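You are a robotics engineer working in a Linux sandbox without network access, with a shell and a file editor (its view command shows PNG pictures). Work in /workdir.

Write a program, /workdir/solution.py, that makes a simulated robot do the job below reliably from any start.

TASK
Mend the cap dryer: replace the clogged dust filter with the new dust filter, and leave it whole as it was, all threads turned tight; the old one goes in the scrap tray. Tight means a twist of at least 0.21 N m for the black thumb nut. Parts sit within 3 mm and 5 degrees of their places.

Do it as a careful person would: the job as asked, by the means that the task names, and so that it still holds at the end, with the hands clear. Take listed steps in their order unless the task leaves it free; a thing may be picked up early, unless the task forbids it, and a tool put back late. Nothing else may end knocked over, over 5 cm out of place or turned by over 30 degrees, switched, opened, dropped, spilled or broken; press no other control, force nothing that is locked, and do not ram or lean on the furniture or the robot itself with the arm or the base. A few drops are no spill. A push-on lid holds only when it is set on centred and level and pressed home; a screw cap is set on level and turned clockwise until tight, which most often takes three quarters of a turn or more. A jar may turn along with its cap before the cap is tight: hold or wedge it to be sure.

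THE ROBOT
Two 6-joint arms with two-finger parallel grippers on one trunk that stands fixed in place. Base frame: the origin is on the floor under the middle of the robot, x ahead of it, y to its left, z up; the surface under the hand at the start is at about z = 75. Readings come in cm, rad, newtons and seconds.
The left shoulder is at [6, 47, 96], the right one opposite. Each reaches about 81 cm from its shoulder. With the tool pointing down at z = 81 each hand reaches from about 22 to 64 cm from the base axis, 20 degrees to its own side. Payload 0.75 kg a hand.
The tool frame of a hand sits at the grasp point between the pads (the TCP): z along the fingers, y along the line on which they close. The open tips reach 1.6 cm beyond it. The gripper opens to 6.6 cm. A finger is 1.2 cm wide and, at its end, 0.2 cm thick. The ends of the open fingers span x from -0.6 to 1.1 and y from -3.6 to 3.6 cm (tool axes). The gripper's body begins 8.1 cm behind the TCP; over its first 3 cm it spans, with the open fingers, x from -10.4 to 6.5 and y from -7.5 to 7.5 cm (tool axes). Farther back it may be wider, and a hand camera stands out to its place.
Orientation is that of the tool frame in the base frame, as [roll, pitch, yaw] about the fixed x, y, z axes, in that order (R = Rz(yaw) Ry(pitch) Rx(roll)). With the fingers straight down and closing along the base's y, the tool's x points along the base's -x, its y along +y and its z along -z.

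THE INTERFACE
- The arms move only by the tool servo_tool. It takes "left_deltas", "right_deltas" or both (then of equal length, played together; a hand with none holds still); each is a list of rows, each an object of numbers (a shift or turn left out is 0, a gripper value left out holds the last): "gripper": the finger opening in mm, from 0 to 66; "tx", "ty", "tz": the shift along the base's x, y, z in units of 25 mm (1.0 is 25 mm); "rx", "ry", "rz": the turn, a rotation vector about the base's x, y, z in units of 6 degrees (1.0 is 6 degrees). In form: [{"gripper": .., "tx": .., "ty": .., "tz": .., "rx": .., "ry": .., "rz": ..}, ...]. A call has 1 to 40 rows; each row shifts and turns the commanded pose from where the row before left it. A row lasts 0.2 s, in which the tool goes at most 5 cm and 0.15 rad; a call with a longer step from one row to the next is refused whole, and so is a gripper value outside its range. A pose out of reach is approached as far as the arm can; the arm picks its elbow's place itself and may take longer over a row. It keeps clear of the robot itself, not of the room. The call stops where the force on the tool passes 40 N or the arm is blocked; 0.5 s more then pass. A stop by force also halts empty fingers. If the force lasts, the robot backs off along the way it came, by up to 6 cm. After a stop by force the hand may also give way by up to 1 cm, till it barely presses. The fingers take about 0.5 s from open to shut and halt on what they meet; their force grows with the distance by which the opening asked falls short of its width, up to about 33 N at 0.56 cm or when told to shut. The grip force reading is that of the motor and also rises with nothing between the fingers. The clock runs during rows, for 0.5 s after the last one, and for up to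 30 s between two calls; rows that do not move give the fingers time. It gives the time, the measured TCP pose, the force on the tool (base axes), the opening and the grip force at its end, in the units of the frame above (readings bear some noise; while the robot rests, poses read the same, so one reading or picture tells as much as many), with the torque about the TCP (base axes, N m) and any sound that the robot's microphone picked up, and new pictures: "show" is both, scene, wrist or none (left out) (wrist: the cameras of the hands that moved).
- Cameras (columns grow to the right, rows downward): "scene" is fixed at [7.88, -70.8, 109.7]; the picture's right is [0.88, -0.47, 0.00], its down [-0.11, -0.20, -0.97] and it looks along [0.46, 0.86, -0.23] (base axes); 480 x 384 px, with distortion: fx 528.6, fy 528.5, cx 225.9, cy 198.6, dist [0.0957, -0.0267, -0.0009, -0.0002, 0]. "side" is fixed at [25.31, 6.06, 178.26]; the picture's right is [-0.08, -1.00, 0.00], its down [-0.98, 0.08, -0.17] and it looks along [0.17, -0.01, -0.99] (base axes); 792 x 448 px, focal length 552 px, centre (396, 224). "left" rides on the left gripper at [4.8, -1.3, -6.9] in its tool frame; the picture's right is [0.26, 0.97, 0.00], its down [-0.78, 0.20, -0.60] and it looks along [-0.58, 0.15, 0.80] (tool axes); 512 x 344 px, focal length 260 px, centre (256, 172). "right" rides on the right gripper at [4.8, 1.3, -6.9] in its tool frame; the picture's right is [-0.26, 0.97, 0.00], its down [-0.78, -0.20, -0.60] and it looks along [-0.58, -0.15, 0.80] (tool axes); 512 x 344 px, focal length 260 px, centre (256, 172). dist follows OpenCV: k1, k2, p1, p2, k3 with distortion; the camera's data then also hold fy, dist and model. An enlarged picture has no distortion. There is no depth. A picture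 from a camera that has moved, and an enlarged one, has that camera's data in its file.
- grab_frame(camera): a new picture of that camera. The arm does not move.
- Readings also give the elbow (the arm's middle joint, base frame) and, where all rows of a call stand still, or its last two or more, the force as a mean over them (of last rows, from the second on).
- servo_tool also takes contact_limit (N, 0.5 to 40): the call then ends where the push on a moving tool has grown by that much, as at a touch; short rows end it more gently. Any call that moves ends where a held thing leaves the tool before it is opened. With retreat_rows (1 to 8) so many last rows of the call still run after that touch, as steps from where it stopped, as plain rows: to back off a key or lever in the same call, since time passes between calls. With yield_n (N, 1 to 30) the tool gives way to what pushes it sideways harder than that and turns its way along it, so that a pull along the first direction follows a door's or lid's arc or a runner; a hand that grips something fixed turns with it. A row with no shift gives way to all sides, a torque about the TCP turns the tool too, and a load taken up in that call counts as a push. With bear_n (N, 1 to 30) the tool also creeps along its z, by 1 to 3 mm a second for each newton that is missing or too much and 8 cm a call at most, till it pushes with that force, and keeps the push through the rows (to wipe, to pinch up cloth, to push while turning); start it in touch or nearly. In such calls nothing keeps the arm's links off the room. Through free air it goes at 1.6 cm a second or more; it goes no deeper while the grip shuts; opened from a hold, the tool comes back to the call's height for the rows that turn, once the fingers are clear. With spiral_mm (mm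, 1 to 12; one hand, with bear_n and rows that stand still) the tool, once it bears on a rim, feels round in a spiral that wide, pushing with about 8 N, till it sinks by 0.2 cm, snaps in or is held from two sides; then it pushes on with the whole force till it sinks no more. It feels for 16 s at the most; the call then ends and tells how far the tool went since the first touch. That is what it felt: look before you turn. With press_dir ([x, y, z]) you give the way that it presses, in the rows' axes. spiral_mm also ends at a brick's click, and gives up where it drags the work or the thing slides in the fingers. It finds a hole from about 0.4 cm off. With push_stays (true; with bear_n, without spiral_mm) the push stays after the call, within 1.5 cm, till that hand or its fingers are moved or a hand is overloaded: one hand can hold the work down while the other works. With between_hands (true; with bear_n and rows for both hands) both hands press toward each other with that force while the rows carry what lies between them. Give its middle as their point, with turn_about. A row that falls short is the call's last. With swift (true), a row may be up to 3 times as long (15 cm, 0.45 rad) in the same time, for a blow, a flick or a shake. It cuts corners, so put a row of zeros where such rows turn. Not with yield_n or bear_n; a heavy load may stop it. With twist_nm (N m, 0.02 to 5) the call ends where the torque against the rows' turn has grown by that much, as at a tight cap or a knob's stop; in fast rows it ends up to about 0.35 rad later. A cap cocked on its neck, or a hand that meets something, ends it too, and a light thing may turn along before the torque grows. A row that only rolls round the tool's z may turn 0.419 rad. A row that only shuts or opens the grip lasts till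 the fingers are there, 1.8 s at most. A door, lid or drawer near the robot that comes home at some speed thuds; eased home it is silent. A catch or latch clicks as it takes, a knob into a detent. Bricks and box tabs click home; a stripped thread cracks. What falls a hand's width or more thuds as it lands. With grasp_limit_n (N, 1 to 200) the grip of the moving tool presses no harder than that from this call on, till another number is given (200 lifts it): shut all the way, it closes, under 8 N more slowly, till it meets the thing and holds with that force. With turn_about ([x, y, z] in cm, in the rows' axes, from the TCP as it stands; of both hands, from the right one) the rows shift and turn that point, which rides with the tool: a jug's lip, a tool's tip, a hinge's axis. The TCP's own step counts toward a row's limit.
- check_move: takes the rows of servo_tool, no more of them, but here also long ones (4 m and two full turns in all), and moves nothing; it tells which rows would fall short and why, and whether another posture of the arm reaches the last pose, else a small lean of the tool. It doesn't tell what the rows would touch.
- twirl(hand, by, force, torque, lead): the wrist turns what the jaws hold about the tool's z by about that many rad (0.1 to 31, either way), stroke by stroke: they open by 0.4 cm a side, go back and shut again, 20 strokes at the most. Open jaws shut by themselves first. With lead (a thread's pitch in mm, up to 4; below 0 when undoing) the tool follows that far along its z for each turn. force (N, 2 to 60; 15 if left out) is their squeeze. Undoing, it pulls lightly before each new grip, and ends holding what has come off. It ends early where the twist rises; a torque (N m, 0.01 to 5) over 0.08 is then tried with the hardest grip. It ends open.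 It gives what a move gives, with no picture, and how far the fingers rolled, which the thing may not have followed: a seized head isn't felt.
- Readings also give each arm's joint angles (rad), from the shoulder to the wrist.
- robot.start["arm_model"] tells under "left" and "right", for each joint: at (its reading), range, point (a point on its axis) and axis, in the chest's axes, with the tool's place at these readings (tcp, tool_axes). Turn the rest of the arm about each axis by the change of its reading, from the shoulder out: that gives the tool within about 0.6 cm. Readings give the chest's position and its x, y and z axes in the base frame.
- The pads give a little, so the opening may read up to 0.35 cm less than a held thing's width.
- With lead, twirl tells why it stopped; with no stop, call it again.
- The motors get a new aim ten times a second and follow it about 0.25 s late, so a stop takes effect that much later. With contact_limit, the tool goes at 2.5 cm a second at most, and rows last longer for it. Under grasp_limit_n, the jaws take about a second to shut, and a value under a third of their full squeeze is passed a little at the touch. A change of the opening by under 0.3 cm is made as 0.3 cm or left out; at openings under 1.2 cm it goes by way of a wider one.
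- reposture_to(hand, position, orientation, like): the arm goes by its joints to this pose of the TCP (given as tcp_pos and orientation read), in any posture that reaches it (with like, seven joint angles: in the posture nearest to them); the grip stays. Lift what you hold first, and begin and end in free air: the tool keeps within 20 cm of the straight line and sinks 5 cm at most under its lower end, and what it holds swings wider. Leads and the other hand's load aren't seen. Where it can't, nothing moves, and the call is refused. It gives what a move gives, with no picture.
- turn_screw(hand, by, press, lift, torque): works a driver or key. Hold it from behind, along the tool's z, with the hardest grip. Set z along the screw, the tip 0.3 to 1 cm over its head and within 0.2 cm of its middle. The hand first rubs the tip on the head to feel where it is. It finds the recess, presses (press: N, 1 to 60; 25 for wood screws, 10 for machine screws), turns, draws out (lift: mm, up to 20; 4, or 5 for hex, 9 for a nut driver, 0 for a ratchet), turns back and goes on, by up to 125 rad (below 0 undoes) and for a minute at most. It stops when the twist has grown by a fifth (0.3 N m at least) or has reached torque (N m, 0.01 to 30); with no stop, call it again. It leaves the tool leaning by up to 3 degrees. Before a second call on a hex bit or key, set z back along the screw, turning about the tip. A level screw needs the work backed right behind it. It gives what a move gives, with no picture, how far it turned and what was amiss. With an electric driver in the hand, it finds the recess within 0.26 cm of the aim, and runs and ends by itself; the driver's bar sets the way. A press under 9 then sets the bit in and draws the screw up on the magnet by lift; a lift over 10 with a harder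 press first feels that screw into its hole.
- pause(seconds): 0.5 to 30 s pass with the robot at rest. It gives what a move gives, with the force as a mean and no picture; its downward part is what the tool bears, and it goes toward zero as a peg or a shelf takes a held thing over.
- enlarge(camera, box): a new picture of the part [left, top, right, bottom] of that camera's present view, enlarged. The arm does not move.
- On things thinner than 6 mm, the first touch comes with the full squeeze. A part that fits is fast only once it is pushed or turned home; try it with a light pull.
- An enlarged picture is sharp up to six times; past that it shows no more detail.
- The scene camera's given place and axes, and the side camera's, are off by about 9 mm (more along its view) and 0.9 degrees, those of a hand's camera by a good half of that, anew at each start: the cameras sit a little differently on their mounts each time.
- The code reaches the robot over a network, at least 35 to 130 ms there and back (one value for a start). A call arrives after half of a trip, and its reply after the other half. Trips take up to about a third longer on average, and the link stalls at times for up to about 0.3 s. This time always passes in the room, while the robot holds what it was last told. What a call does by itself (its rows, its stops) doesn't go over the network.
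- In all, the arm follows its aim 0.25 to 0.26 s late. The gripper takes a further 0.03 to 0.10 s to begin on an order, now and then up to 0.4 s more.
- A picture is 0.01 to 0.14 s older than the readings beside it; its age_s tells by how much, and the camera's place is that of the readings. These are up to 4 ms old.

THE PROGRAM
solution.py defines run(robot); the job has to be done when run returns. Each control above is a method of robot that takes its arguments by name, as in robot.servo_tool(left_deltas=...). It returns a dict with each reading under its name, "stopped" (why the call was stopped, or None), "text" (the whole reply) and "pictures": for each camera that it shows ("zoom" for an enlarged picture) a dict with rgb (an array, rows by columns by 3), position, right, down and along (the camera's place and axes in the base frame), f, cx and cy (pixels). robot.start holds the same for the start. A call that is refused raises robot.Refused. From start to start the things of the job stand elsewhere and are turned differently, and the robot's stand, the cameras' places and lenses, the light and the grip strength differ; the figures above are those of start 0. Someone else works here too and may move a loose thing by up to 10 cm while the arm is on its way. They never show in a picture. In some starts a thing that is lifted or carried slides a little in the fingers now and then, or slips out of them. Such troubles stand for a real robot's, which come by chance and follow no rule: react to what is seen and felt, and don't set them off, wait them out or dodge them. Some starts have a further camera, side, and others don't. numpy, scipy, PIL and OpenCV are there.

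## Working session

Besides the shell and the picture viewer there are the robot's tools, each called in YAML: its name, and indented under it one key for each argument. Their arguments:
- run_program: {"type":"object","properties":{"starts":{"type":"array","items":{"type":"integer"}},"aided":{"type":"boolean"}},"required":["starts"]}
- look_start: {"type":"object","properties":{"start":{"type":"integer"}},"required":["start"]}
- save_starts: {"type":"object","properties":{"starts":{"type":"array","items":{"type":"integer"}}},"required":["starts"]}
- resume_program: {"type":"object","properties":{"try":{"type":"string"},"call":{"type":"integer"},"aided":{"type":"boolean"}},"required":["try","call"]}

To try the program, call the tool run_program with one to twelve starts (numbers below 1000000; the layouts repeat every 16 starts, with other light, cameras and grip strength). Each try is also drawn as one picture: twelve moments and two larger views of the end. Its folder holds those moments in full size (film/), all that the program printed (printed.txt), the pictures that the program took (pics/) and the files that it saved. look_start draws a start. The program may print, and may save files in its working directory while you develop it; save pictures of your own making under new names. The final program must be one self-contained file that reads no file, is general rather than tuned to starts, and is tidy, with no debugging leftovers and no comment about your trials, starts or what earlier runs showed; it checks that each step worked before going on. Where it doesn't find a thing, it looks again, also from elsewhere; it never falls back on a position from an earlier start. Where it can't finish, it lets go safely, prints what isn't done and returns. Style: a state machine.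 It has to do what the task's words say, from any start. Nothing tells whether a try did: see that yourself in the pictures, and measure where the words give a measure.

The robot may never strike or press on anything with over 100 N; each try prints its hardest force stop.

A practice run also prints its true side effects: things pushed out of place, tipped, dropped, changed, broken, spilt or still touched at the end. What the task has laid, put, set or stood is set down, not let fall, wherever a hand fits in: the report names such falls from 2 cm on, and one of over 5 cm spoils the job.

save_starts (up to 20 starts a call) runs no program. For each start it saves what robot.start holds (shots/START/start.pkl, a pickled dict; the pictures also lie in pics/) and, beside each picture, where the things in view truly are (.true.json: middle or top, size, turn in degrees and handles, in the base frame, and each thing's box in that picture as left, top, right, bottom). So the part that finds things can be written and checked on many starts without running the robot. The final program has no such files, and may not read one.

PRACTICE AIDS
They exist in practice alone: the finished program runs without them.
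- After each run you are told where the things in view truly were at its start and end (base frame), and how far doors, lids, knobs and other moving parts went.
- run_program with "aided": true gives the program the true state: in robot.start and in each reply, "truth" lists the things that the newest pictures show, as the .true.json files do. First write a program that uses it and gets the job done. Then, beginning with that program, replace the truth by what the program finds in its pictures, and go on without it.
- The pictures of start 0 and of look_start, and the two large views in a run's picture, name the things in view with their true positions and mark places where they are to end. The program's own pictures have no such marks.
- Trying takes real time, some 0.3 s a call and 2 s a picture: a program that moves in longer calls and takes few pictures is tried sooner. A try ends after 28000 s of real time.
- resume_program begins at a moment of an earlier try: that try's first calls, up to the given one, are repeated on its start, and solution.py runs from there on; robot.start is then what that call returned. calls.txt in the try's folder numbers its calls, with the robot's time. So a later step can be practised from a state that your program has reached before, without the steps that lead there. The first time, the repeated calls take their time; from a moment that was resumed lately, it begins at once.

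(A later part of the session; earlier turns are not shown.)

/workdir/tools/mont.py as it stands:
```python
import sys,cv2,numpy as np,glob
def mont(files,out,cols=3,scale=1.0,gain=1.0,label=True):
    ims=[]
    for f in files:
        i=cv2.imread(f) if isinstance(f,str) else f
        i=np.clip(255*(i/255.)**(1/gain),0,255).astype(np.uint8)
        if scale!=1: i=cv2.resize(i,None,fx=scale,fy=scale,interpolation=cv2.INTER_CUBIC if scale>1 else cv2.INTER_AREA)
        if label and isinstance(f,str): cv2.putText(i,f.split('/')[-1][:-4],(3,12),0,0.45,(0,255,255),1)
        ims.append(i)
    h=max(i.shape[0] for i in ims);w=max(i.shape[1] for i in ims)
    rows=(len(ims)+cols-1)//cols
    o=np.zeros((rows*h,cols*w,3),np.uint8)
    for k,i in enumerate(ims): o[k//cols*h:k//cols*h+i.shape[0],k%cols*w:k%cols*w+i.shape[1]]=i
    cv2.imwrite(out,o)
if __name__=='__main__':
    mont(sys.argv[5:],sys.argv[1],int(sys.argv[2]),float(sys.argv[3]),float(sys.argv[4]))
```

```bash
cd /workdir && cat dev/off.py; cat dev/harness.py; cat src/f_arm.py
```

```text
import sys,glob,json
sys.path[:0]=['/workdir/tools']
import build
exec(compile(build.source()+'\n'+open('/workdir/dev/harness.py').read(),'all','exec'))
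from mont import mont
def truth(n):
    seen={}
    for f in glob.glob(f'/workdir/shots/{n%16}/pics/*.true.json'):
        for t in json.load(open(f))['things']: seen[t['name']]=t
    def P(name,dy=0): return upright(*seen[name]['centre'][:2],BOARD_TOP,np.radians(seen[name]['yaw']+dy))
    return dict(dryer=P('dryer base'),board=P('cap dryer board',90),tray=P('scrap tray'),fresh=P('dust filter'))
def views(run): return [(int(f[-8:-4]),)+load(f) for f in sorted(glob.glob(f'/workdir/runs/{run}/v*.pkl'))]
def fresh_view(v):
    w=View(dict(rgb=v.rgb,f=v.f,cx=v.centre[0],cy=v.centre[1]),v.T,v.screens); return w
def diag(v,solids,T,others=(),s=1.5):
    im=cv2.resize(bright(v.rgb,1.5),None,fx=s,fy=s,interpolation=cv2.INTER_CUBIC)
    rows=v.outline(Placed(solids,T),others); px,nm=v.normals(rows); off,cl=v.nearest_edges(px,nm,2)
    for q,o,c in zip(px,off,cl):
        col=(0,255,0) if abs(o)<1 and c>.2 else (0,0,255) if c>.2 else (255,0,0)
        cv2.circle(im,tuple(np.int32((q*s-.5)*16)),22,col,-1,cv2.LINE_AA,4)
    return im
def sheet(ims,cols=2):
    ims=ims+[0*ims[0]]*(-len(ims)%cols)
    cv2.imwrite('/workdir/v/m.png',np.vstack([np.hstack(ims[k:k+cols]) for k in range(0,len(ims),cols)]))
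# ======================= development harness =======================
import sys, pickle, time, io, os, traceback
np.set_printoptions(precision=2, suppress=True, linewidth=200)
RESUME = None; STOP = None; PATCH = None; HOOK = None
_G = globals()
class _P(pickle.Pickler):
    def persistent_id(s, o):
        if isinstance(o, _Rec): return 'robot'
        if isinstance(o, enum.Enum): return ('enum', type(o).__name__, o.name)
        if isinstance(o, type) and _G.get(o.__name__) is o: return ('class', o.__name__)
class _U(pickle.Unpickler):
    def persistent_load(s, k): return s.robot if k == 'robot' else _G[k[1]][k[2]] if k[0] == 'enum' else _G[k[1]]
def dump(o, path):
    with open(path, 'wb') as f: _P(f).dump(o)
def load(path, robot=None):
    u = _U(open(path, 'rb')); u.robot = robot; return u.load()
class _Rec:
    def __init__(s, robot):
        s.r, s.start, s.Refused, s.n, s.t, s.truth, s.calls = robot, robot.start, robot.Refused, 0, 0.0, {}, open('rows.txt', 'w', buffering=1); s.take(robot.start)
    def take(s, r):
        seen = {}
        for t in r.get('truth', []): seen.setdefault(t['name'], []).append(t)
        s.truth.update(seen); s.t = r.get('t', s.t); s.last = r
    def __getattr__(s, name):
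        def f(**kw):
            r = getattr(s.r, name)(**kw); s.n += 1; s.take(r)
            for side in ('left', 'right'):
                if side + '_deltas' in kw:
                    rows = kw[side + '_deltas']; tot = np.sum([[x[k] for k in ('tx', 'ty', 'tz', 'rx', 'ry', 'rz')] for x in rows], axis=0) * ([2.5] * 3 + [6] * 3)
                    print(s.n, '%.1f' % s.t, side[0], len(rows), tot, rows[-1].get('gripper', ''), {k: v for k, v in kw.items() if 'deltas' not in k} or '', '|', r[side + '_tcp_pos'], 'F', r[side + '_contact_force'], 'M', r[side + '_moment'], 'w', r[side + '_gripper_width'], 'q', r[side + '_joint angles'], r['stopped'] or '', file=s.calls)
            extra = [l for l in r['text'].split('\n') if 'sound' in l.lower()]
            if r['stopped'] or extra: print('    ! call', s.n, r['stopped'], extra)
            if 'bear_n' in kw: print('    bear', kw['bear_n'], kw.get('spiral_mm'), r['text'].split('\n')[0][:260])
            return r
        return f
def fmt(e): return '%s %s' % (np.round(e[:3], 2), np.round(np.degrees(e[3:]), 1))
def bright(rgb, g=1.4): return np.ascontiguousarray(np.clip(255 * (rgb[..., ::-1] / 255.) ** (1 / g), 0, 255).astype(np.uint8))
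def overlay(view, things, text=''):
    s = 1.5; im = cv2.resize(bright(view.rgb, 1.5), None, fx=s, fy=s, interpolation=cv2.INTER_CUBIC)
    for k, t in enumerate(things):
        rows = view.outline(t, things[:k] + things[k + 1:])
        for q in view.project(rows[::2, :3])[0]: cv2.circle(im, tuple(np.int32((q * s - .5) * 16)), 14, [(0, 255, 0), (0, 0, 255), (255, 0, 255), (0, 255, 255)][k % 4], -1, cv2.LINE_AA, 4)
    cv2.putText(im, text, (5, 505), 0, .7, (0, 255, 255), 2); return im
def scene_things(job):
    b = job.bench; things = []
    if b.dryer is not None: things.append(Placed([BASE], b.dryer))
    if job.steps and job.part.site is Site.HAND: things.append(Placed(job.part.solids, job.arm.T @ job.hold))
    if b.dryer is not None: things += [Placed(p.solids, b.pose_of(p)) for p in b.standing()]
    if b.tray is not None: things.append(Placed(TRAY, b.tray))
    return things
def _instrument(job, rec):
    pend = []
    def flush():
        while pend:
            n, v, tag = pend.pop()
            cv2.imwrite('o%04d.jpg' % n, overlay(v, scene_things(job), '%d %s' % (n, tag)), [1, 85])
    look, play = Arm.look, Arm.play
    def look2(a):
        v = look(a); pend.append((rec.n, v, job.state.name)); dump((v, job), 'v%04d.pkl' % rec.n) if KEEP_VIEWS else None; return v
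    def play2(a, *args, **kw): flush(); return play(a, *args, **kw)
    Arm.look, Arm.play = look2, play2
    loc, take, last = locate, Belief.take_in, {}
    fe = fit_edges
    def fe2(*a, **k): last['fit'] = f = fe(*a, **k); return f
    def loc2(views, solids, guess, *a, **k):
        t = time.process_time(); fits = loc(views, solids, guess, *a, **k); f = fits[0]
        if 'try_tilts' not in (sys._getframe(2).f_code.co_name,) and sys._getframe(1).f_code.co_name != 'sight' and not (QUIET and f.share > 0.6):
            print('    %d %s %.2f/%d' % (rec.n, sys._getframe(1).f_code.co_name, f.share, f.count), fmt(twist_between(guess, f.T)), 'at', f.T[:3, 3], 'tilt %.1f' % np.degrees(tilt_of(f.T)), '%.1fs' % (time.process_time() - t))
        return fits
    def take2(b, arm, *a):
        D, T = b.dryer, arm.T; ok = take(b, arm, *a); f = last['fit']
        if not (QUIET and f.share > 0.6): print('    %d sight %s %.2f/%d' % (rec.n, 'ok' if ok else 'FAILED', f.share, f.count), 'tool rel', fmt(twist_between(inv(D) @ T, inv(b.dryer) @ arm.T)), 'dryer', b.dryer[:3, 3], '%.1f' % np.degrees(yaw_of(b.dryer)), 'off', np.degrees(arm.offsets).round(1))
        return ok
    _G['fit_edges'], _G['locate'], Belief.take_in = fe2, loc2, take2
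    fm = fit_mount
    def fm2(shots, nominal):
        f = fm(shots, nominal); print('    mount %.2f' % f.share, fmt(twist_between(nominal, f.T))); return f
    _G['fit_mount'] = fm2
    pd = Arm.press_down
    def pd2(a, *args, **kw):
        T, t = a.T, rec.t; pd(a, *args, **kw); H = a.T @ job.hold
        print('    pressed', fmt(twist_between(T, a.T)), 'part in dryer', (inv(job.bench.dryer) @ H)[:3, 3], 'F', a.force, '%.1fs' % (rec.t - t))
    Arm.press_down = pd2
    sr = Arm.steer
    def sr2(a, T, point, *args):
        m = lambda: twist_between(a.T @ shift(*point), T @ shift(*point)); m0, n0 = m(), rec.n; sr(a, T, point, *args); print('    steer', fmt(m0), '->', fmt(m()), rec.n - n0)
    Arm.steer = sr2
    wr = Job.wrench
    def wr2(j, *a):
        r = wr(j, *a); print('    wrench', a, np.array(r)); return r
    Job.wrench = wr2
    wi = Job.wind
    def wi2(j, *a, **k):
        r = wi(j, *a, **k); nut = j.part; mid = j.stroke_pose(); ax = np.array([unit(mid[:3, 0] * (1, 1, 0)), unit(mid[:3, 1] * (1, 1, 0)), UP])
        tr = min(rec.truth.get('black thumb nut', [dict(centre=[0, 0, 0], yaw=0)]), key=lambda x: norm(np.array(x['centre']) - j.bench.pose_of(nut)[:3, 3]))
        print('    wind', np.array(a), k or '', 'out %.2f rise %.2f' % (nut.turns_out, nut.rise), 'nut-axis', last.get('found'), last.get('set'), 'droop %.2f' % j.droop, 't %.0f' % rec.t, *((tr['centre'], tr['yaw']) if rec.truth else ()), '' if r else 'STOPPED'); return r
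    Job.wind = wi2
    dh = Job.dryer_hangs
    def dh2(j):
        QUIET.append(1); l = _G['locate']; fits = []
        def l3(*a, **k): r = loc(*a, **k); fits.append(r[0]); return r
        _G['locate'] = l3
        try: r = dh(j)
        finally: QUIET.pop(); _G['locate'] = l
        D, nut = j.bench.dryer, j.part
        print('    %d hangs' % rec.n, r, 'rise %.2f' % (j.arm.T @ j.hold - D @ nut.seat)[2, 3], ['%.2f/%d d=%.2f' % (f.share, f.count, ((f.T - D) @ nut.seat)[2, 3]) for f in fits], 'Fz', j.arm.force[2]); return r
    Job.dryer_hangs = dh2
    def rel(j):
        mid = j.stroke_pose(); ax = np.array([unit(mid[:3, 0] * (1, 1, 0)), unit(mid[:3, 1] * (1, 1, 0)), UP])
        return ax @ (j.bench.pose_of(j.part)[:3, 3] + STROKE_HEIGHT * UP - apply(j.arm.T, (0, 0, PADS[2])))
    sn, cn = Job.see_nut, Job.centre_on_nut
    def sn2(j):
        QUIET.append(1)
        try: sn(j)
        except Trouble: print('    see_nut failed', last['fit'].share); raise
        finally: QUIET.pop()
        last['found'] = rel(j)
    def cn2(j, *a):
        r = cn(j, *a); last['set'] = rel(j); return r
    Job.see_nut, Job.centre_on_nut = sn2, cn2
    st = Planner.strokes
    def st2(p, *a):
        r = st(p, *a); print('    strokes', r[0].name, 'lean %.0f' % np.degrees(np.arccos(-r[1][2, 2]))); return r
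    Planner.strokes = st2
    ho = Job.hood_offset
    def ho2(j, v):
        r = ho(j, v); print('    hood offset', j.bench.dryer[:2, :2] @ r, '%.2f/%d' % (last['fit'].share, last['fit'].count)); return r
    Job.hood_offset = ho2
    def wrapped(state):
        f = getattr(Job, state.name.lower())
        def g(j):
            if sys._getframe(1).f_code.co_name != 'run': return f(j)
            flush(); dump(j, 's%04d.pkl' % rec.n) if not os.path.exists('s%04d.pkl' % rec.n) else None
            info = ''
            if state is State.APPROACH: info = '%s -> %s lean %.0f' % (j.arm.name, j.site.name, np.degrees(np.arccos(-j.hold[2, 2])))
            if state is State.RECOVER or state is State.GIVE_UP: info = '!!!!!! ' + j.last_trouble
            if state is State.CHOOSE and j.steps:
                nm = j.part.name.replace('new ', '').replace('first', 'black').replace('second', 'black')
                info = [(t['centre'], t['yaw'], t['tilt']) for k in (nm, 'dryer base') for t in rec.truth.get(k, [])] or ''
            print('%d t=%.0f real=%.0f %s %s' % (rec.n, rec.t, time.time() - rec.t0, state.name, j.part.name if j.steps else ''), info)
            if HOOK: HOOK(j, rec)
            if STOP and STOP(j): return State.END
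            return f(j)
        setattr(Job, state.name.lower(), g)
    for state in State:
        if state is not State.END: wrapped(state)
    return flush
KEEP_VIEWS = True; QUIET = []
def run(robot):
    out = sys.stdout; sys.stdout = open('log.txt', 'w', buffering=1); rec = _Rec(robot); rec.t0 = time.time()
    try:
        if RESUME:
            job = load(RESUME, rec); rec.n = int(RESUME[-8:-4])
            for a in job.arms: a.take_readings(robot.start) if a.name + '_tcp_pos' in robot.start else None
        else: job = Job(rec)
        flush = _instrument(job, rec)
        if PATCH: PATCH(job, rec)
        job.run(); flush()
    except Exception: traceback.print_exc(file=sys.stdout)
    sys.stdout = out
    lines = open('log.txt').read().split('\n')
    print('\n'.join([l[:200] for l in lines if '!!!' in l or 'wrench' in l][:30] + [l[:300] for l in lines[-3:]]))
# ---------------------------------------------------------------- one arm

# how far each joint's command has to lead it before it moves, backwards and forwards
FRICTION_BAND = np.array([[-0.002, -0.017, -0.004, -0.002, -0.003, -0.002], [0.002, 0.009, 0.004, 0.002, 0.003, 0.002]])
ARM_STIFFNESS = np.array([15000.0, 15000.0, 20000.0])   # of the first three joints, in N cm a rad
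WIDE_OPEN = 6.6
LIGHT_GRIP, FIRM_GRIP = 8.0, 40.0


def lead_for(change, ramp):
    """The lead that moves each joint by that change; a change under ramp gets only its share."""
    return np.minimum(np.abs(change) / ramp, 1) * np.where(change < 0, *FRICTION_BAND)


def row_of(twist, opening):
    steps = np.r_[twist[:3] / 2.5, np.degrees(twist[3:]) / 6]
    row = dict(zip(("tx", "ty", "tz", "rx", "ry", "rz"), map(float, steps)))
    if opening is not None:
        row["gripper"] = float(np.clip(10 * opening, 0, 66))
    return row


def pieces(twist):
    """The twist in steps that are short enough for a row; a mere roll may be longer."""
    count = math.ceil(max(norm(twist[:3]) / 4.5, norm(twist[3:]) / (0.145 if twist[:3].any() else 0.41), 1.0))
    return [twist / count] * count


class Arm:
    """Moves the tool to true poses: the readings are corrected by the estimated joint offsets."""

    def __init__(self, robot, name):
        self.robot, self.name, self.side = robot, name, 1 if name == "left" else -1
        self.chain = Chain(robot.start["arm_model"][name], np.array(robot.start["chest position"], float))
        self.lens, self.mount, self.calibrated = robot.start["pictures"][name], nominal_mount(self.side), False
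        self.body = body_points(self.side)
        self.offsets, self.slack, self.travel = np.zeros((3, 6))
        self.q = np.array(robot.start[name + "_joint angles"], float)[MOVING]
        self.take_readings(robot.start)

    def take_readings(self, reply):
        def read(name):
            return np.array(reply[self.name + "_" + name], float)

        self.reading = pose(read("tcp_pos"), Rotation.from_euler("xyz", read("orientation")).as_matrix())
        q = read("joint angles")[MOVING]
        self.jacobian = self.chain.jacobian(q)
        q += np.clip(self.joint_step(twist_between(self.chain.forward(q), self.reading)), -0.005, 0.005)
        self.travel = self.travel + np.abs(q - self.q)
        self.q, self.opening = q, float(read("gripper_width"))
        self.force, self.twist = read("contact_force"), -float(read("moment") @ self.reading[:3, 2])

    def joint_step(self, twist):
        return np.linalg.lstsq(self.jacobian, twist, rcond=1e-4)[0]

    def jacobian_at(self, point):
        """How a point of the tool frame moves with the joints."""
        J = self.jacobian.copy()
        J[:3] -= skew(self.reading[:3, :3] @ point) @ J[3:]
        return J

    @property
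    def posture(self):
        return self.q + self.offsets

    @property
    def T(self):
        return self.chain.forward(self.posture)

    def miss(self, T):
        return twist_between(self.T, T)

    def play(self, twists, opening=None, **options):
        """Run rows, keeping track of how far each joint's command lies beyond it. Gives why they stopped."""
        openings = opening if isinstance(opening, list) else [opening] * len(twists)
        steps = [(piece, gap) for twist, gap in zip(twists, openings) for piece in pieces(twist)]
        for k in range(0, len(steps), 40):
            part, before, command = steps[k:k + 40], self.q, self.reading
            rows = [row_of(twist, gap) for twist, gap in part]
            reply = self.robot.servo_tool(**{self.name + "_deltas": rows}, **options)
            self.take_readings(reply)
            if reply["stopped"]:
                self.slack = np.zeros(6)
                return reply["stopped"]
            for twist, _ in part:
                command = nudged(command, twist)
            moved = self.q - before
            slack = self.slack + self.joint_step(twist_between(self.reading, command))
            self.slack = np.where(np.abs(moved) > 0.03, lead_for(moved, 0.03), np.clip(slack, *FRICTION_BAND))
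        return None

    def move(self, T, step=3.0, opening=None):
        """One move to the true pose T in rows of at most step, allowing for the joints' friction."""
        goal = self.chain.solve(T)
        if norm(twist_between(self.chain.forward(goal), T)[:3]) > 0.1:
            raise Trouble("a pose is out of the %s arm's reach" % self.name)
        change = goal - self.posture
        poses = self.chain.path(self.posture, goal, step)
        first = twist_between(poses[0], self.chain.forward(self.q + self.slack))
        last = twist_between(poses[-1], self.chain.forward(self.q + change + lead_for(change, 0.003)))
        poses = [nudged(P, first + (last - first) * k / (len(poses) - 1)) for k, P in enumerate(poses)]
        return self.play([twist_between(P, Q) for P, Q in zip(poses, poses[1:])], opening)

    def go(self, T, step=3.0, opening=None):
        stopped = self.move(T, step, opening)
        if stopped:
            raise Trouble(stopped)

    def descend(self, T):
        """Go down slowly in short legs, so that the soft joints keep the push on anything in the way low."""
        for leg in [*self.chain.path(self.posture, self.chain.solve(T), 2.6)[1:-1], T]:
            self.go(leg, 0.5)
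            if self.force[2] > (7.0 if self.miss(leg)[2] < -1.2 else 15.0):
                raise Trouble("something is under the %s hand" % self.name)

    def align(self, T, within, tries=6):
        for _ in range(tries):
            miss = self.miss(T)
            if norm(miss[:2]) < within and abs(miss[2]) < 0.12 and norm(miss[3:]) < 0.015:
                break
            self.go(T, 0.5)

    def steer(self, T, point, within, tries=5):
        """Bring a point of the tool frame over its place at T, by the turret and the wrist: they stick least."""
        light, weights = [0, 3, 4, 5], np.array([1.0, 1.0, 0.0, 3.0, 3.0, 8.0])
        for _ in range(tries):
            miss = twist_between(self.T @ shift(*point), T @ shift(*point))
            if norm(miss[:2]) < within and abs(miss[5]) < 0.012:
                break
            J, change = self.jacobian_at(point), np.zeros(6)
            change[light] = np.linalg.lstsq(weights[:, None] * J[:, light], 0.85 * weights * miss, rcond=None)[0]
            self.go(self.chain.forward(self.posture + change), 0.5)

    def pull(self, T, tries):
        """Draw towards T, a little harder with each try. Gives whether the tool came along."""
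        way = unit(self.miss(T)[:3])
        for _ in range(tries):
            self.go(T, 0.5)
            if self.miss(T)[:3] @ way < 0.45:
                return True
        return False

    def press_down(self, force, **options):
        """Sink until the tool bears on something."""
        for _ in range(1 if options else 12):
            height = self.T[2, 3]
            self.play([STILL] * 8, bear_n=force, press_dir=[0, 0, -1], **options)
            self.slack = np.zeros(6)
            if height - self.T[2, 3] < 0.12:
                break

    def grip(self, opening, force=FIRM_GRIP):
        return self.play([STILL], opening, grasp_limit_n=force)

    def roll(self, angle, T=None):
        return np.r_[0, 0, 0, angle * (self.reading if T is None else T)[:3, 2]]

    def feel_slack(self):
        """Under a load the commands lead by more than friction; the motors' torques tell by how much."""
        self.slack[:3] = -self.force @ self.jacobian_at(-self.chain.hand * UP)[:3, :3] / ARM_STIFFNESS

    def strokes(self, T, count, sweep, gape, force, keep_hold=False):
        """With the joints aimed at T and no further: shut, roll by sweep, open and roll back, count times."""
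        aim, k = self.chain.solve(T) - self.offsets, math.ceil(abs(sweep) / 0.4)
        out, back = ([STILL] + [self.roll(a / k, self.chain.forward(aim))] * k + [STILL] for a in (sweep, -sweep))
        self.feel_slack()
        rows = [self.jacobian @ (aim - self.q - self.slack), STILL] + (out + back) * count
        openings = [gape] * 2 + ([0.0] * len(out) + [gape] * len(back)) * count
        return self.play(rows[:-len(back)] if keep_hold else rows, openings, grasp_limit_n=force)

    def picture(self):
        self.play([STILL])
        return self.robot.grab_frame(camera=self.name)["pictures"][self.name]

    def camera_at(self, T, opening):
        return Camera(self.lens, T @ self.mount, [finger_screen(T, opening)])

    def look(self):
        view = View(self.picture(), None)
        view.taken_at = self.q, self.opening
        self.place_view(view)
        return view

    def place_view(self, view):
        """Give the view the camera's pose by what is now known of the offsets."""
        q, opening = view.taken_at
        T = self.chain.forward(q + self.offsets)
        view.T, view.screens = T @ self.mount, [finger_screen(T, opening)]

    def calibrate(self):
        """Find how the camera sits, from the fingers at two openings."""
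        shots = []
        for opening in (3.0, WIDE_OPEN):
            self.grip(opening)
            shots.append((self.picture(), self.opening))
        fit = fit_mount(shots, nominal_mount(self.side))
        self.mount, self.calibrated = fit.T, fit.holds(0.6)
```

```bash
cd /workdir && rm -f v/m.png && R=runs/048_start177; python3 tools/mont.py v/m.png 2 0.9 1.0 $R/o0886.jpg $R/o0897.jpg $R/o0903.jpg $R/o0913.jpg $R/o0922.jpg $R/o0937.jpg 2>&1 | tail -2; ls $R/o08[6-9]* $R/o09[0-2]*; awk '$1>=886 && $1<=916' $R/rows.txt | cut -c1-200
```

```text
                   ~^~~~~
TypeError: unsupported operand type(s) for /: 'NoneType' and 'float'
runs/048_start177/o0865.jpg
runs/048_start177/o0867.jpg
runs/048_start177/o0875.jpg
runs/048_start177/o0878.jpg
runs/048_start177/o0883.jpg
runs/048_start177/o0891.jpg
runs/048_start177/o0897.jpg
runs/048_start177/o0903.jpg
runs/048_start177/o0913.jpg
runs/048_start177/o0916.jpg
runs/048_start177/o0919.jpg
runs/048_start177/o0922.jpg
runs/048_start177/o0928.jpg
886 1706.4 l 1 [ 0.13  0.02  0.12 -0.45 -0.26 -0.04]   | [26.99, 20.85, 77.99] F [2.2, -1.4, -0.9] M [0.11, 0.16, -0.02] w 4.1 q [0.822, 0.408, 0.0, 2.065, 0.169, 0.803, -2.222] 
887 1707.4 l 1 [0. 0. 0. 0. 0. 0.] 0.0 {'grasp_limit_n': 40.0} | [26.98, 20.86, 78.0] F [0.4, -1.3, -0.4] M [-0.12, -0.16, -0.01] w 2.5 q [0.822, 0.408, 0.0, 2.065, 0.169, 0.803, -2.224] 
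888 1708.3 l 2 [ 0.15 -0.15  1.2  -0.29 -0.57 -0.08]   | [26.88, 20.96, 78.73] F [1.1, -0.5, -5.7] M [-0.13, -0.12, 0.06] w 2.5 q [0.822, 0.387, 0.0, 2.065, 0.166, 0.829, -2.22] 
889 1709.7 l 4 [ 0.1  -0.    1.78  0.07 -0.31  0.29]   | [26.98, 20.97, 80.45] F [-0.5, -0.5, -7.0] M [-0.18, -0.1, 0.06] w 2.5 q [0.822, 0.342, 0.0, 2.061, 0.155, 0.873, -2.204] 
890 1710.5 l 1 [0. 0. 0. 0. 0. 0.]   | [26.99, 20.95, 80.47] F [-0.4, 0.5, -6.7] M [-0.15, -0.13, 0.05] w 2.5 q [0.822, 0.342, 0.0, 2.059, 0.154, 0.873, -2.204] 
892 1714.5 l 7 [ 0.12  0.31 12.02  0.58 -0.64  0.99]   | [27.25, 21.05, 92.37] F [0.1, -0.5, -5.8] M [-0.15, -0.07, 0.01] w 2.5 q [0.822, 0.101, 0.0, 1.923, 0.112, 1.241, -2.126] 
893 1718.8 l 19 [ 11.96  -7.93  -1.    -1.77 -10.16 111.31]   | [39.23, 13.06, 91.77] F [-7.6, 8.0, -2.2] M [-0.21, -0.05, -0.03] w 2.5 q [0.81, 0.401, 0.0, 1.496, -0.037, 1.15, -0.134] 
894 1720.2 l 4 [-0.3   0.13 -1.96 -0.74  0.31 -0.45]   | [39.11, 12.95, 90.29] F [0.9, -1.5, 3.5] M [0.21, 0.05, -0.06] w 2.5 q [0.81, 0.41, 0.0, 1.536, -0.026, 1.089, -0.141] 
895 1721.5 l 4 [-0.03  0.11 -1.94 -0.96 -0.24 -0.25]   | [39.15, 13.04, 88.36] F [1.5, -0.3, 3.6] M [0.04, 0.19, 0.02] w 2.5 q [0.803, 0.424, 0.0, 1.585, -0.014, 1.005, -0.157] 
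896 1722.2 l 1 [0. 0. 0. 0. 0. 0.]   | [39.14, 13.05, 88.34] F [1.0, -1.2, 2.4] M [0.12, 0.2, 0.04] w 2.5 q [0.803, 0.424, 0.0, 1.587, -0.014, 1.005, -0.157] 
898 1727.4 l 12 [ 7.76 -8.12 -0.97  0.53 -0.53  0.51]   | [46.84, 5.27, 87.84] F [-16.6, 16.4, 9.7] M [-0.13, -0.4, 0.2] w 2.5 q [0.803, 0.833, 0.0, 0.874, -0.023, 1.311, -0.131] 
899 1728.4 l 2 [ 0.17 -0.28 -0.56 -0.13 -0.42 -1.  ]   | [47.11, 4.96, 87.79] F [-14.4, 15.9, 14.6] M [0.07, -0.2, 0.3] w 2.5 q [0.805, 0.841, 0.0, 0.862, -0.028, 1.302, -0.141] 
900 1729.3 l 2 [-0.19  0.21 -0.54  0.58  0.7  -0.27]   | [47.14, 4.93, 87.76] F [-4.1, 3.5, 19.4] M [0.22, -0.35, 0.29] w 2.5 q [0.805, 0.843, 0.0, 0.86, -0.028, 1.3, -0.143] 
901 1730.9 l 5 [-0.17  0.1  -2.07  0.24  0.48 -0.26]   | [46.16, 4.2, 85.08] F [-7.8, 5.2, 12.1] M [-0.26, -0.63, 0.2] w 2.5 q [0.824, 0.871, 0.0, 0.899, -0.019, 1.248, -0.159] 
902 1731.6 l 1 [0. 0. 0. 0. 0. 0.]   | [46.14, 4.2, 85.04] F [-10.3, 7.0, 11.0] M [-0.28, -0.72, 0.18] w 2.5 q [0.824, 0.871, 0.0, 0.899, -0.019, 1.25, -0.159] 
904 1734.1 l 3 [ 0.82  0.77  1.01 -0.66 -0.69  1.62]   | [46.01, 4.31, 84.72] F [3.6, -11.4, 6.2] M [0.19, -0.34, 0.05] w 2.5 q [0.824, 0.869, 0.0, 0.911, -0.019, 1.241, -0.161] 
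905 1735.3 l 3 [ 0.98  0.65  0.87 -0.44 -0.6   1.76]   | [46.0, 4.5, 84.71] F [-7.8, 1.2, -1.2] M [-0.14, -0.32, -0.01] w 2.5 q [0.822, 0.871, 0.0, 0.909, -0.017, 1.25, -0.159] 
906 1736.2 l 2 [ 0.45  0.82 -1.08  0.98  0.71  1.26]   | [46.18, 4.62, 84.85] F [-9.9, -0.6, 3.5] M [0.04, -0.23, -0.08] w 2.5 q [0.819, 0.871, 0.0, 0.906, -0.019, 1.255, -0.148] 
907 1737.2 l 2 [ 0.49  0.51 -0.01  0.27  0.01  0.66]   | [46.28, 4.62, 84.91] F [-18.8, 8.4, 3.8] M [0.01, -0.54, -0.05] w 2.5 q [0.817, 0.873, 0.0, 0.899, -0.019, 1.257, -0.15] 
908 1738.1 l 2 [ 0.45  0.46  0.05  0.24 -0.04  0.55]   | [46.7, 5.0, 85.05] F [-18.1, 6.8, 5.5] M [-0.04, -0.48, -0.06] w 2.5 q [0.808, 0.876, 0.0, 0.885, -0.023, 1.271, -0.154] 
909 1739.1 l 1 [ 0.    0.19 -0.11  0.31  0.45  0.44]   | [46.76, 5.1, 85.05] F [-18.1, 5.7, 5.4] M [0.08, -0.73, -0.1] w 2.5 q [0.808, 0.88, 0.0, 0.878, -0.024, 1.279, -0.147] 
910 1739.8 l 1 [-0.02  0.07 -0.09  0.25  0.22 -0.04]   | [46.75, 5.11, 85.05] F [-7.0, -6.8, 8.2] M [0.41, -0.46, -0.07] w 2.5 q [0.806, 0.881, 0.0, 0.878, -0.024, 1.281, -0.147] 
911 1742.0 l 8 [0. 0. 0. 0. 0. 0.]  {'bear_n': 3.0, 'press_dir': [0, 0, -1]} | [46.77, 5.14, 85.03] F [-7.5, -5.1, 5.4] M [0.14, -0.63, -0.04] w 2.5 q [0.806, 0.881, 0.0, 0.878, -0.024, 1.281, -0.147]
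912 1742.7 l 1 [0. 0. 0. 0. 0. 0.]   | [46.77, 5.15, 85.03] F [-7.8, -4.5, 5.6] M [0.15, -0.63, -0.09] w 2.5 q [0.806, 0.881, 0.0, 0.878, -0.024, 1.281, -0.147] 
914 1748.1 l 8 [0. 0. 0. 0. 0. 0.]  {'bear_n': 4.0, 'press_dir': [0, 0, -1], 'spiral_mm': 4} | [49.47, 8.51, 83.65] F [-2.9, 1.8, 0.9] M [-0.46, -0.75, 0.07] w 2.5 q [0.723, 0.918, 0.0, 0.852, 0.007, 
915 1748.8 l 1 [0. 0. 0. 0. 0. 0.]   | [49.46, 8.52, 83.67] F [-2.4, 2.0, 0.0] M [-0.22, -0.41, 0.04] w 2.5 q [0.723, 0.916, 0.0, 0.852, 0.007, 1.312, -0.133] 
```

```bash
cd /workdir && rm -f v/m.png && R=runs/048_start177; python3 tools/mont.py v/m.png 2 0.9 1.0 $R/o0878.jpg $R/o0891.jpg $R/o0897.jpg $R/o0903.jpg $R/o0913.jpg $R/o0922.jpg 2>&1 | tail -2; cat src/i_plan.py
```

```text
# ---------------------------------------------------------------- planning

LEANS = np.radians(np.arange(-35, 36, 5))
LEAN_COSTS = 4 * LEANS ** 2 + 15 * np.maximum(LEANS - 0.15, 0) ** 2   # the camera sees badly from low down
AIM_PIXEL = (256, 135)   # the middle of what the fingers leave free of a picture
STROKE_HEIGHT = 1.0      # of the pads above a nut's foot
NUT_GAPE = 3.8
CROWDED = 9.0            # the cost of having to make room
HEADROOM = 14.5          # above this over the board, no loose part can be in the way
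SWEEP = 0.8              # of one stroke; it turns the eight-sided nut on by one side


def skin_of(part):
    return np.vstack([solid.skin() for solid in part.hull])


class Planner:
    """Chooses postures, grasps, places and routes by their cost; what can't be done costs infinitely much."""

    def __init__(self, bench, arms):
        self.bench, self.arms = bench, arms

    def arm_room(self, arm, q, **leaving_out):
        """The least distance of the gripper's body, wrist and forearm from anything, for each posture."""
        _, elbow, wrist, tool = arm.chain.frames(q)
        limbs = np.concatenate([apply(wrist, np.outer((0, 3, 6), UP)),
                                apply(elbow, np.outer((0, 7, 14, 20, 25), UP))], axis=-2)
        return np.minimum(self.bench.room_at(apply(tool, arm.body), **leaving_out).min(axis=-1),
                          self.bench.room_at(limbs, **leaving_out).min(axis=-1) - 4.0)

    def pose_cost(self, arm, tools, opening, **leaving_out):
        """The cost of standing at each of the tool poses."""
        q = arm.chain.solve(tools)
        cost = arm.chain.strain(q)
        open_to = np.isfinite(cost)
        if open_to.any():
            body = self.arm_room(arm, q[open_to], **leaving_out)
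            fingers = self.bench.room_at(apply(tools[open_to], finger_points(opening)), **leaving_out).min(axis=-1)
            cost[open_to] += np.where((body > 0.45) & (fingers > 0.12), 2 * np.maximum(1.5 - body, 0) ** 2, np.inf)
        return cost

    def place_cost(self, arm, part, poses, holds, site):
        """The cost of lifting the part from poses, or lowering it to them; holds are its poses in the tool frame."""
        tools = poses @ inv(holds)
        lift = self.bench.lift_from(part, poses.reshape(-1, 4, 4)[0], site)
        return np.maximum(*(self.pose_cost(arm, shift(z=z) @ tools, part.gape, but=part, tray=site is not Site.TRAY)
                            for z in (0.0, lift)))

    def past_held(self, arm, part, tool, hold):
        """The camera with the tool at that pose, the dryer's model, and what hides it."""
        solids, others = self.bench.dryer_model(but=part)
        screens = [Placed(part.hull, tool @ hold)] + [other for other in others if other.solids is not part.solids]
        return arm.camera_at(tool, part.width), Placed(solids, self.bench.dryer), screens

    def blur(self, arm, part, tool, hold):
        """How badly a picture from this pose would show the dryer's place, and that of the held part."""
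        camera, model, screens = self.past_held(arm, part, tool, hold)
        prior = spread_of(0.4, 0.4, 0.2, 0.01, 0.01, 0.04)
        dryer = camera.expected_spread(model, prior, screens)
        own = camera.expected_spread(Placed(part.solids, tool @ hold), prior)
        return tuple(math.sqrt(s[0, 0] + s[1, 1] + (0 if part.round and s is own else STUD_X ** 2 * s[5, 5]))
                     for s in (dryer, own))

    def with_sight(self, arm, part, cost, poses, holds):
        """The costs with that of the view added, for the cheapest of the ways to hold the part over its seat."""
        poses, holds = (np.broadcast_to(T, cost.shape + (4, 4)).reshape(-1, 4, 4) for T in (poses, holds))
        total, lift = np.full(cost.size, np.inf), shift(z=part.clear - part.seat[2, 3])
        for k in np.argsort(cost, axis=None)[:120]:
            if cost.flat[k] < total.min() + (0 if part.round else 3):
                dryer, own = self.blur(arm, part, lift @ poses[k] @ inv(holds[k]), holds[k])
                total[k] = cost.flat[k] + min(4 * dryer, 1.0) + 10 * own
        return total.reshape(cost.shape)

    def grasps(self, arm, part, site):
        """The ways for the arm to take the part to the site, as (cost, hold), the cheapest first."""
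        holds = inv(shift(z=part.grip) @ pointing_down(HEADINGS[:, None], LEANS) @ shift(*-PADS))
        here = self.bench.pose_of(part)
        fits = Placed(part.hull, np.eye(4)).distance(apply(inv(holds), arm.body)).min(axis=-1) > 0.5
        cost = np.where(fits, LEAN_COSTS, np.inf) + self.place_cost(arm, part, here, holds, part.site)
        if site is not Site.BOARD:
            there = self.place_cost(arm, part, self.goal(part, site), holds, site)
            cost = cost + np.minimum(there, there.min(axis=0) + (np.min(part.yaw_cost) if site is Site.DRYER else 0))
        if not part.round:
            cost = self.with_sight(arm, part, cost, self.goal(part, Site.DRYER), holds)
        offered = (cost <= np.sort(cost, axis=None)[11]) | (cost == cost.min(axis=0))   # with the best of each lean
        offered &= np.isfinite(cost)
        return sorted(zip(cost[offered], holds[offered]), key=lambda grasp: grasp[0])

    def goal(self, part, site):
        return self.bench.dryer @ part.seat if site is Site.DRYER else self.bench.tray @ shift(z=TRAY_FLOOR)

    def places(self, part, site, taker):
        """The poses that the part may take at the site, with their costs."""
        if site is Site.BOARD:
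            return self.free_spots(part, taker)
        turned = part.yaw_cost if site is Site.DRYER else 0.0
        return self.goal(part, site) @ spin("z", HEADINGS), np.where(HEADINGS == 0, 0.0, turned)

    def placing(self, arm, part, hold, site, poses, cost):
        """The cost and the pose of the best of these places for the held part."""
        poses = shift(z=max(0.0, 0.2 - apply(inv(hold), finger_points(part.gape))[:, 2].min())) @ poses
        rough = cost + arm.chain.strain(arm.chain.solve(poses @ inv(hold)))
        likely = np.argsort(rough)[:400]
        poses, cost = poses[likely], cost[likely] + self.place_cost(arm, part, poses[likely], hold, site)
        if site is Site.DRYER:
            cost = self.with_sight(arm, part, cost, poses, hold)
        return cost.min(), poses[cost.argmin()]

    def reach_costs(self, arm, part, spots):
        """How awkward it is for the arm to take the part from each spot."""
        away, leans = arm.chain.shoulder - spots[:, :3, 3], LEANS[LEANS >= 0]
        tools = shift(z=part.grip + 3) @ spots[:, None] @ pointing_down(np.arctan2(away[:, 1:2], away[:, :1]), leans)
        return (arm.chain.strain(arm.chain.solve(tools @ shift(*-PADS))) + 4 * leans ** 2).min(axis=1)

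    def spot_costs(self, part, spots, but):
        """For each spot and heading, how tight a place it is for the part."""
        bench, skin, middles = self.bench, skin_of(part), spots[:, :3, 3] + 0.4 * UP

        def room_at(points):
            return np.minimum.reduce([thing.distance(points) for thing in bench.obstacles(but)]
                                     + [bench.surroundings(points) + 0.5])

        radius, cost = part.hull[0].radius, np.full((len(spots), len(HEADINGS)), np.inf)
        margin = bench.margin_at(middles) - 0.55 * radius
        free = (room_at(middles) > max(radius + 1.2, 4.0)) & (margin > 1.0)
        poses = spots[free, None] @ spin("z", HEADINGS[:1 if part.round else None])
        room = room_at(apply(poses, skin[skin[:, 2] == skin[:, 2].min()] * (1, 1, 0) + 0.4 * UP)).min(axis=-1)
        cost[free] = np.where(room > 1.2, 0.12 * np.maximum(4.0 - room, 0) ** 2, np.inf)
        extra = 0.1 * np.maximum(3.5 - margin, 0) ** 2 + 0.01 * np.linalg.norm(middles - bench.dryer[:3, 3], axis=-1)
        for T in bench.bad_spots:
            extra += np.maximum(part.bulk + 8 - np.linalg.norm(spots[:, :2, 3] - T[:2, 3], axis=-1), 0)
        if part is bench.hood:   # it would be in the gripper's way
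            for T in (bench.dryer, bench.tray, bench.pose_of(bench.fresh)):
                extra += 0.03 * np.maximum(16 - np.linalg.norm(spots[:, :2, 3] - T[:2, 3], axis=-1), 0) ** 2
        return cost + extra[:, None]

    def crowding(self, part, spots):
        """For each spot of the part, the least cost found for then parking the parts that are still to come off."""
        bench, waiting = self.bench, []
        for later in [bench.hood, bench.clogged, bench.guard, bench.charcoal, *bench.nuts]:
            if later is part or later.site is not Site.DRYER or bench.fresh.site is Site.DRYER:
                continue
            arms = self.takers(later, Site.DRYER)
            reach = np.min([self.reach_costs(arm, later, spots) for arm in arms[:1] or self.arms], axis=0)
            if later is bench.clogged:   # it needs a spot only if it has to change hands
                scrappers = self.takers(later, Site.TRAY)
                if not scrappers or set(arms) & set(scrappers):
                    continue
                reach += self.reach_costs(scrappers[0], later, spots)
            waiting.append((later.bulk, reach + self.spot_costs(later, spots, part).min(axis=1)))
        apart = np.linalg.norm(spots[:, None, :2, 3] - spots[:, :2, 3], axis=-1)
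        best, dice = np.full(len(spots), np.inf), np.random.default_rng(0)
        for _ in range(24):
            room, total = apart - part.bulk, np.zeros(len(spots))
            for bulk, cost in waiting:
                usable = np.flatnonzero(np.isfinite(cost))
                if len(usable):
                    offers = np.where(room[:, usable] > bulk, cost[usable], CROWDED)
                    pick = (offers + spots[usable, :2, 3] @ dice.normal(0, 0.06, 2)).argmin(axis=1)
                    total += offers[np.arange(len(spots)), pick]
                    room = np.minimum(room, apart[usable[pick]] - bulk)
                else:
                    total += CROWDED
            best = np.minimum(best, total)
        return best

    def free_spots(self, part, taker):
        """Poses on the board where the part may wait till the taker fetches it, with their costs."""
        x, y = grid(span(-15, 15, 1.5), span(-30, 30, 1.5)).T
        spots = shift(*apply(self.bench.board, np.c_[x, y, 0 * x]).T[:2], BOARD_TOP)
        crowding = self.crowding(part, spots)
        if part is self.bench.cage and not part.shifted:   # where it is in the way, the other arm can move it on
            handed_on = np.max([self.reach_costs(arm, part, spots) for arm in self.arms], axis=0)
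            crowding = np.minimum(crowding, handed_on + CROWDED)
        cost = self.spot_costs(part, spots, part) + (self.reach_costs(taker, part, spots) + crowding)[:, None]
        return (spots[:, None] @ spin("z", HEADINGS)).reshape(-1, 4, 4), cost.ravel()

    def transfer(self, part, site, busy):
        """The cost, arm, hold, site and taker of the part's next move; by way of the board if need be."""
        for target, taker in [(site, None)] + [(Site.BOARD, taker) for taker in self.takers(part, site)]:
            best = (np.inf,)
            for arm in sorted(self.arms, key=lambda arm: arm is not busy):
                grasps = self.grasps(arm, part, target)
                places = self.places(part, target, taker or arm) if grasps else None
                for cost, hold in grasps:
                    cost += 0.5 * (arm is not busy)
                    if cost + places[1].min() + 0.5 < best[0]:
                        cost += self.placing(arm, part, hold, target, *places)[0]
                        best = (cost, arm, hold) if cost < best[0] else best
            if np.isfinite(best[0]):
                return (*best, target, taker or best[1])
        return np.inf, None, None, None, None

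    def takers(self, part, site):
        """The arms that could put the part at the site, the handiest first."""
        if site is Site.BOARD:
            return []
        holds = inv(shift(z=part.grip) @ pointing_down(HEADINGS[:, None], LEANS) @ shift(*-PADS))
        tools = shift(z=np.array([0.0, self.bench.lift_from(part, self.goal(part, site), site)]))[:, None, None]
        tools = tools @ self.goal(part, site) @ inv(holds)
        costs = {arm: (arm.chain.strain(arm.chain.solve(tools)).max(axis=0) + LEAN_COSTS).min() for arm in self.arms}
        return sorted((arm for arm in self.arms if np.isfinite(costs[arm])), key=costs.get)

    def strokes(self, nut, busy):
        """The arm for turning the nut, and its tool's pose in the nut's frame at mid-stroke."""
        rolls, leans = around(64), np.radians([0, 4, 8, 11, 14, 17, 20, 23])
        half = round(SWEEP / 2 / rolls[1])
        axes = shift(z=STROKE_HEIGHT) @ pointing_down(around(16)[:, None], leans)
        tools = axes[:, :, None] @ spin("z", rolls) @ shift(-0.6 * PADS[0], 0.0, -PADS[2])
        down, best = shift(z=-nut.rise) @ self.bench.pose_of(nut) @ tools, (np.inf,)
        for arm in self.arms:
            cost = self.pose_cost(arm, down, NUT_GAPE, but=nut)
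            cost = np.maximum(cost, arm.chain.strain(arm.chain.solve(shift(z=1.0) @ down)))
            cost += 30 * tools[..., 2, 1] ** 2 + 25 * leans[:, None] ** 2 + 0.5 * (arm is not busy)
            above = np.maximum(*(self.pose_cost(arm, shift(z=z) @ down[:, :, ::2], NUT_GAPE, but=nut)
                                 for z in (1.5, 3.0))).repeat(2, axis=-1)
            total = np.max([np.roll(cost, k, axis=-1) for k in range(-half, half + 1)], axis=0) + 0.3 * above
            if total.min() < best[0]:
                best = (total.min(), arm, tools.reshape(-1, 4, 4)[total.argmin()])
        if not np.isfinite(best[0]):
            raise Trouble("no arm can turn the %s" % nut.name)
        return best[1:]

    def peek(self, arm, part, hold, seat, used):
        """A pose near the seat from which the dryer shows well beside the held part, away from the poses used."""
        over = shift(z=part.clear - part.seat[2, 3]) @ seat @ inv(hold)
        moves = [(0.0, 0.0, 0.0)] + [(r * math.cos(a), r * math.sin(a), z) for a in around(8)
                                     for r, z in ((3.5, 1.0), (7.0, 1.0), (11.0, 1.0))]
        tools = shift(*np.transpose(moves)) @ over
        cost = self.pose_cost(arm, tools, part.width) + 0.04 * np.linalg.norm(moves, axis=1)
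        cost[1:][self.bench.room_at(apply(tools[1:] @ hold, skin_of(part))).min(axis=-1) < 1.4] = np.inf
        for k in np.flatnonzero(np.isfinite(cost)):
            camera, model, screens = self.past_held(arm, part, tools[k], hold)
            cost[k] += 10 * self.blur(arm, part, tools[k], hold)[0]
            cost[k] += 0.1 * max(GOOD_VIEW - len(camera.outline(model, screens)), 0)
            cost[k] += sum(max(9.0 - norm((tools[k] - T)[:2, 3]), 0) for T in used)
        return tools[cost.argmin()]

    def viewpoint(self, arm, point, height, used=()):
        """A pose from which the camera looks down on the point from that height, unlike the poses used so far."""
        tools = pointing_down(HEADINGS[:, None], LEANS).reshape(-1, 4, 4)
        rays = tools[:, :3, :3] @ arm.camera_at(np.eye(4), WIDE_OPEN).rays(AIM_PIXEL)
        eyes = point + rays * (height / np.minimum(rays[:, 2:], -0.2))
        tools[:, :3, 3] = eyes - tools[:, :3, :3] @ arm.mount[:3, 3]
        cost = self.pose_cost(arm, tools, WIDE_OPEN) + 8 * (1 + unit(rays)[:, 2])
        cost += 0.15 * np.abs(arm.chain.solve(tools) - arm.posture)[:, 5]
        cost[self.bench.room_at(apply(tools, PADS)) < 4.0] = np.inf
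        for T in used:
            cost += 2 * np.exp(-wrap(yaw_of(tools) - yaw_of(T)) ** 2)
        if not np.isfinite(cost.min()):
            raise Trouble("the %s hand can't get a view" % arm.name)
        return tools[cost.argmin()]

    def raised(self, arm, T, z):
        """Poses within reach with the pads at that height: one that leans further than T, one drawn inwards."""
        chain, T = arm.chain, shift(z=z - apply(T, PADS)[2]) @ T
        inward = unit((chain.shoulder - T[:3, 3]) * (1, 1, 0))
        steps, turn = np.arange(25)[:, None], np.cross(UP, inward)
        leaning = np.array([nudged(T, np.r_[0, 0, 0, 0.03 * k * turn]) for k in steps])
        drawn = shift(*(0.7 * steps * inward).T) @ T
        return [poses[(chain.strain(chain.solve(poses)) + 0.1 * steps[:, 0]).argmin()] for poses in (leaning, drawn)]

    def above(self, arm, T, rise, opening):
        """The tool so far above T, or as near to that as the arm can stand."""
        tools = np.array([shift(z=rise) @ T] + self.raised(arm, T, apply(T, PADS)[2] + rise))
        return tools[(self.pose_cost(arm, tools, opening) + (0.0, 0.7, 1.5)).argmin()]

    def route(self, arm, goal, opening, part=None, hold=None):
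        """Tool poses that lead to the goal well clear of everything; longer ways go over the loose parts' heads."""
        points = finger_points(opening)
        if part:
            points = np.vstack([points, apply(hold, skin_of(part))])
        start = arm.T
        low, high = sorted(apply(T, PADS)[2] for T in (start, goal))
        ways = [[goal]]
        for z in [low, high] + list(np.arange(high + 2, max(high + 5, BOARD_TOP + 36), 2.0)):
            for A, B in zip(self.raised(arm, start, max(z, apply(start, PADS)[2])),
                            self.raised(arm, goal, max(z, apply(goal, PADS)[2]))):
                ways.append([T for T, end in ((A, start), (B, goal)) if norm(twist_between(T, end)) > 0.3] + [goal])
        best = (np.inf,)
        for way in ways:
            q = arm.chain.solve(np.array([start] + way))
            tools = np.concatenate([arm.chain.path(a, b, 1.0) for a, b in zip(q, q[1:])])
            q = arm.chain.solve(tools)
            room = np.minimum(self.arm_room(arm, q), self.bench.room_at(apply(tools, points)).min(axis=-1))
            strain = np.minimum(arm.chain.strain(q), 30)
            steps = np.diff(apply(tools, PADS), axis=0)
            is_low = apply(tools[1:], points)[..., 2].min(axis=-1) < BOARD_TOP + HEADROOM
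            length = np.linalg.norm(steps, axis=1).sum() + 4 * np.linalg.norm(steps[is_low, :2], axis=1).sum()
            cost = 0.04 * length + 0.2 * len(way) + 0.3 * (np.maximum(2.5 - room, 0) ** 2).sum() + 0.02 * strain.sum()
            if room.min() > min(0.5, room[0] - 0.2, room[-1] - 0.2) and cost < best[0]:
                best = (cost, way)
        if not np.isfinite(best[0]):
            raise Trouble("the %s hand finds no clear way" % arm.name)
        return best[1]
```

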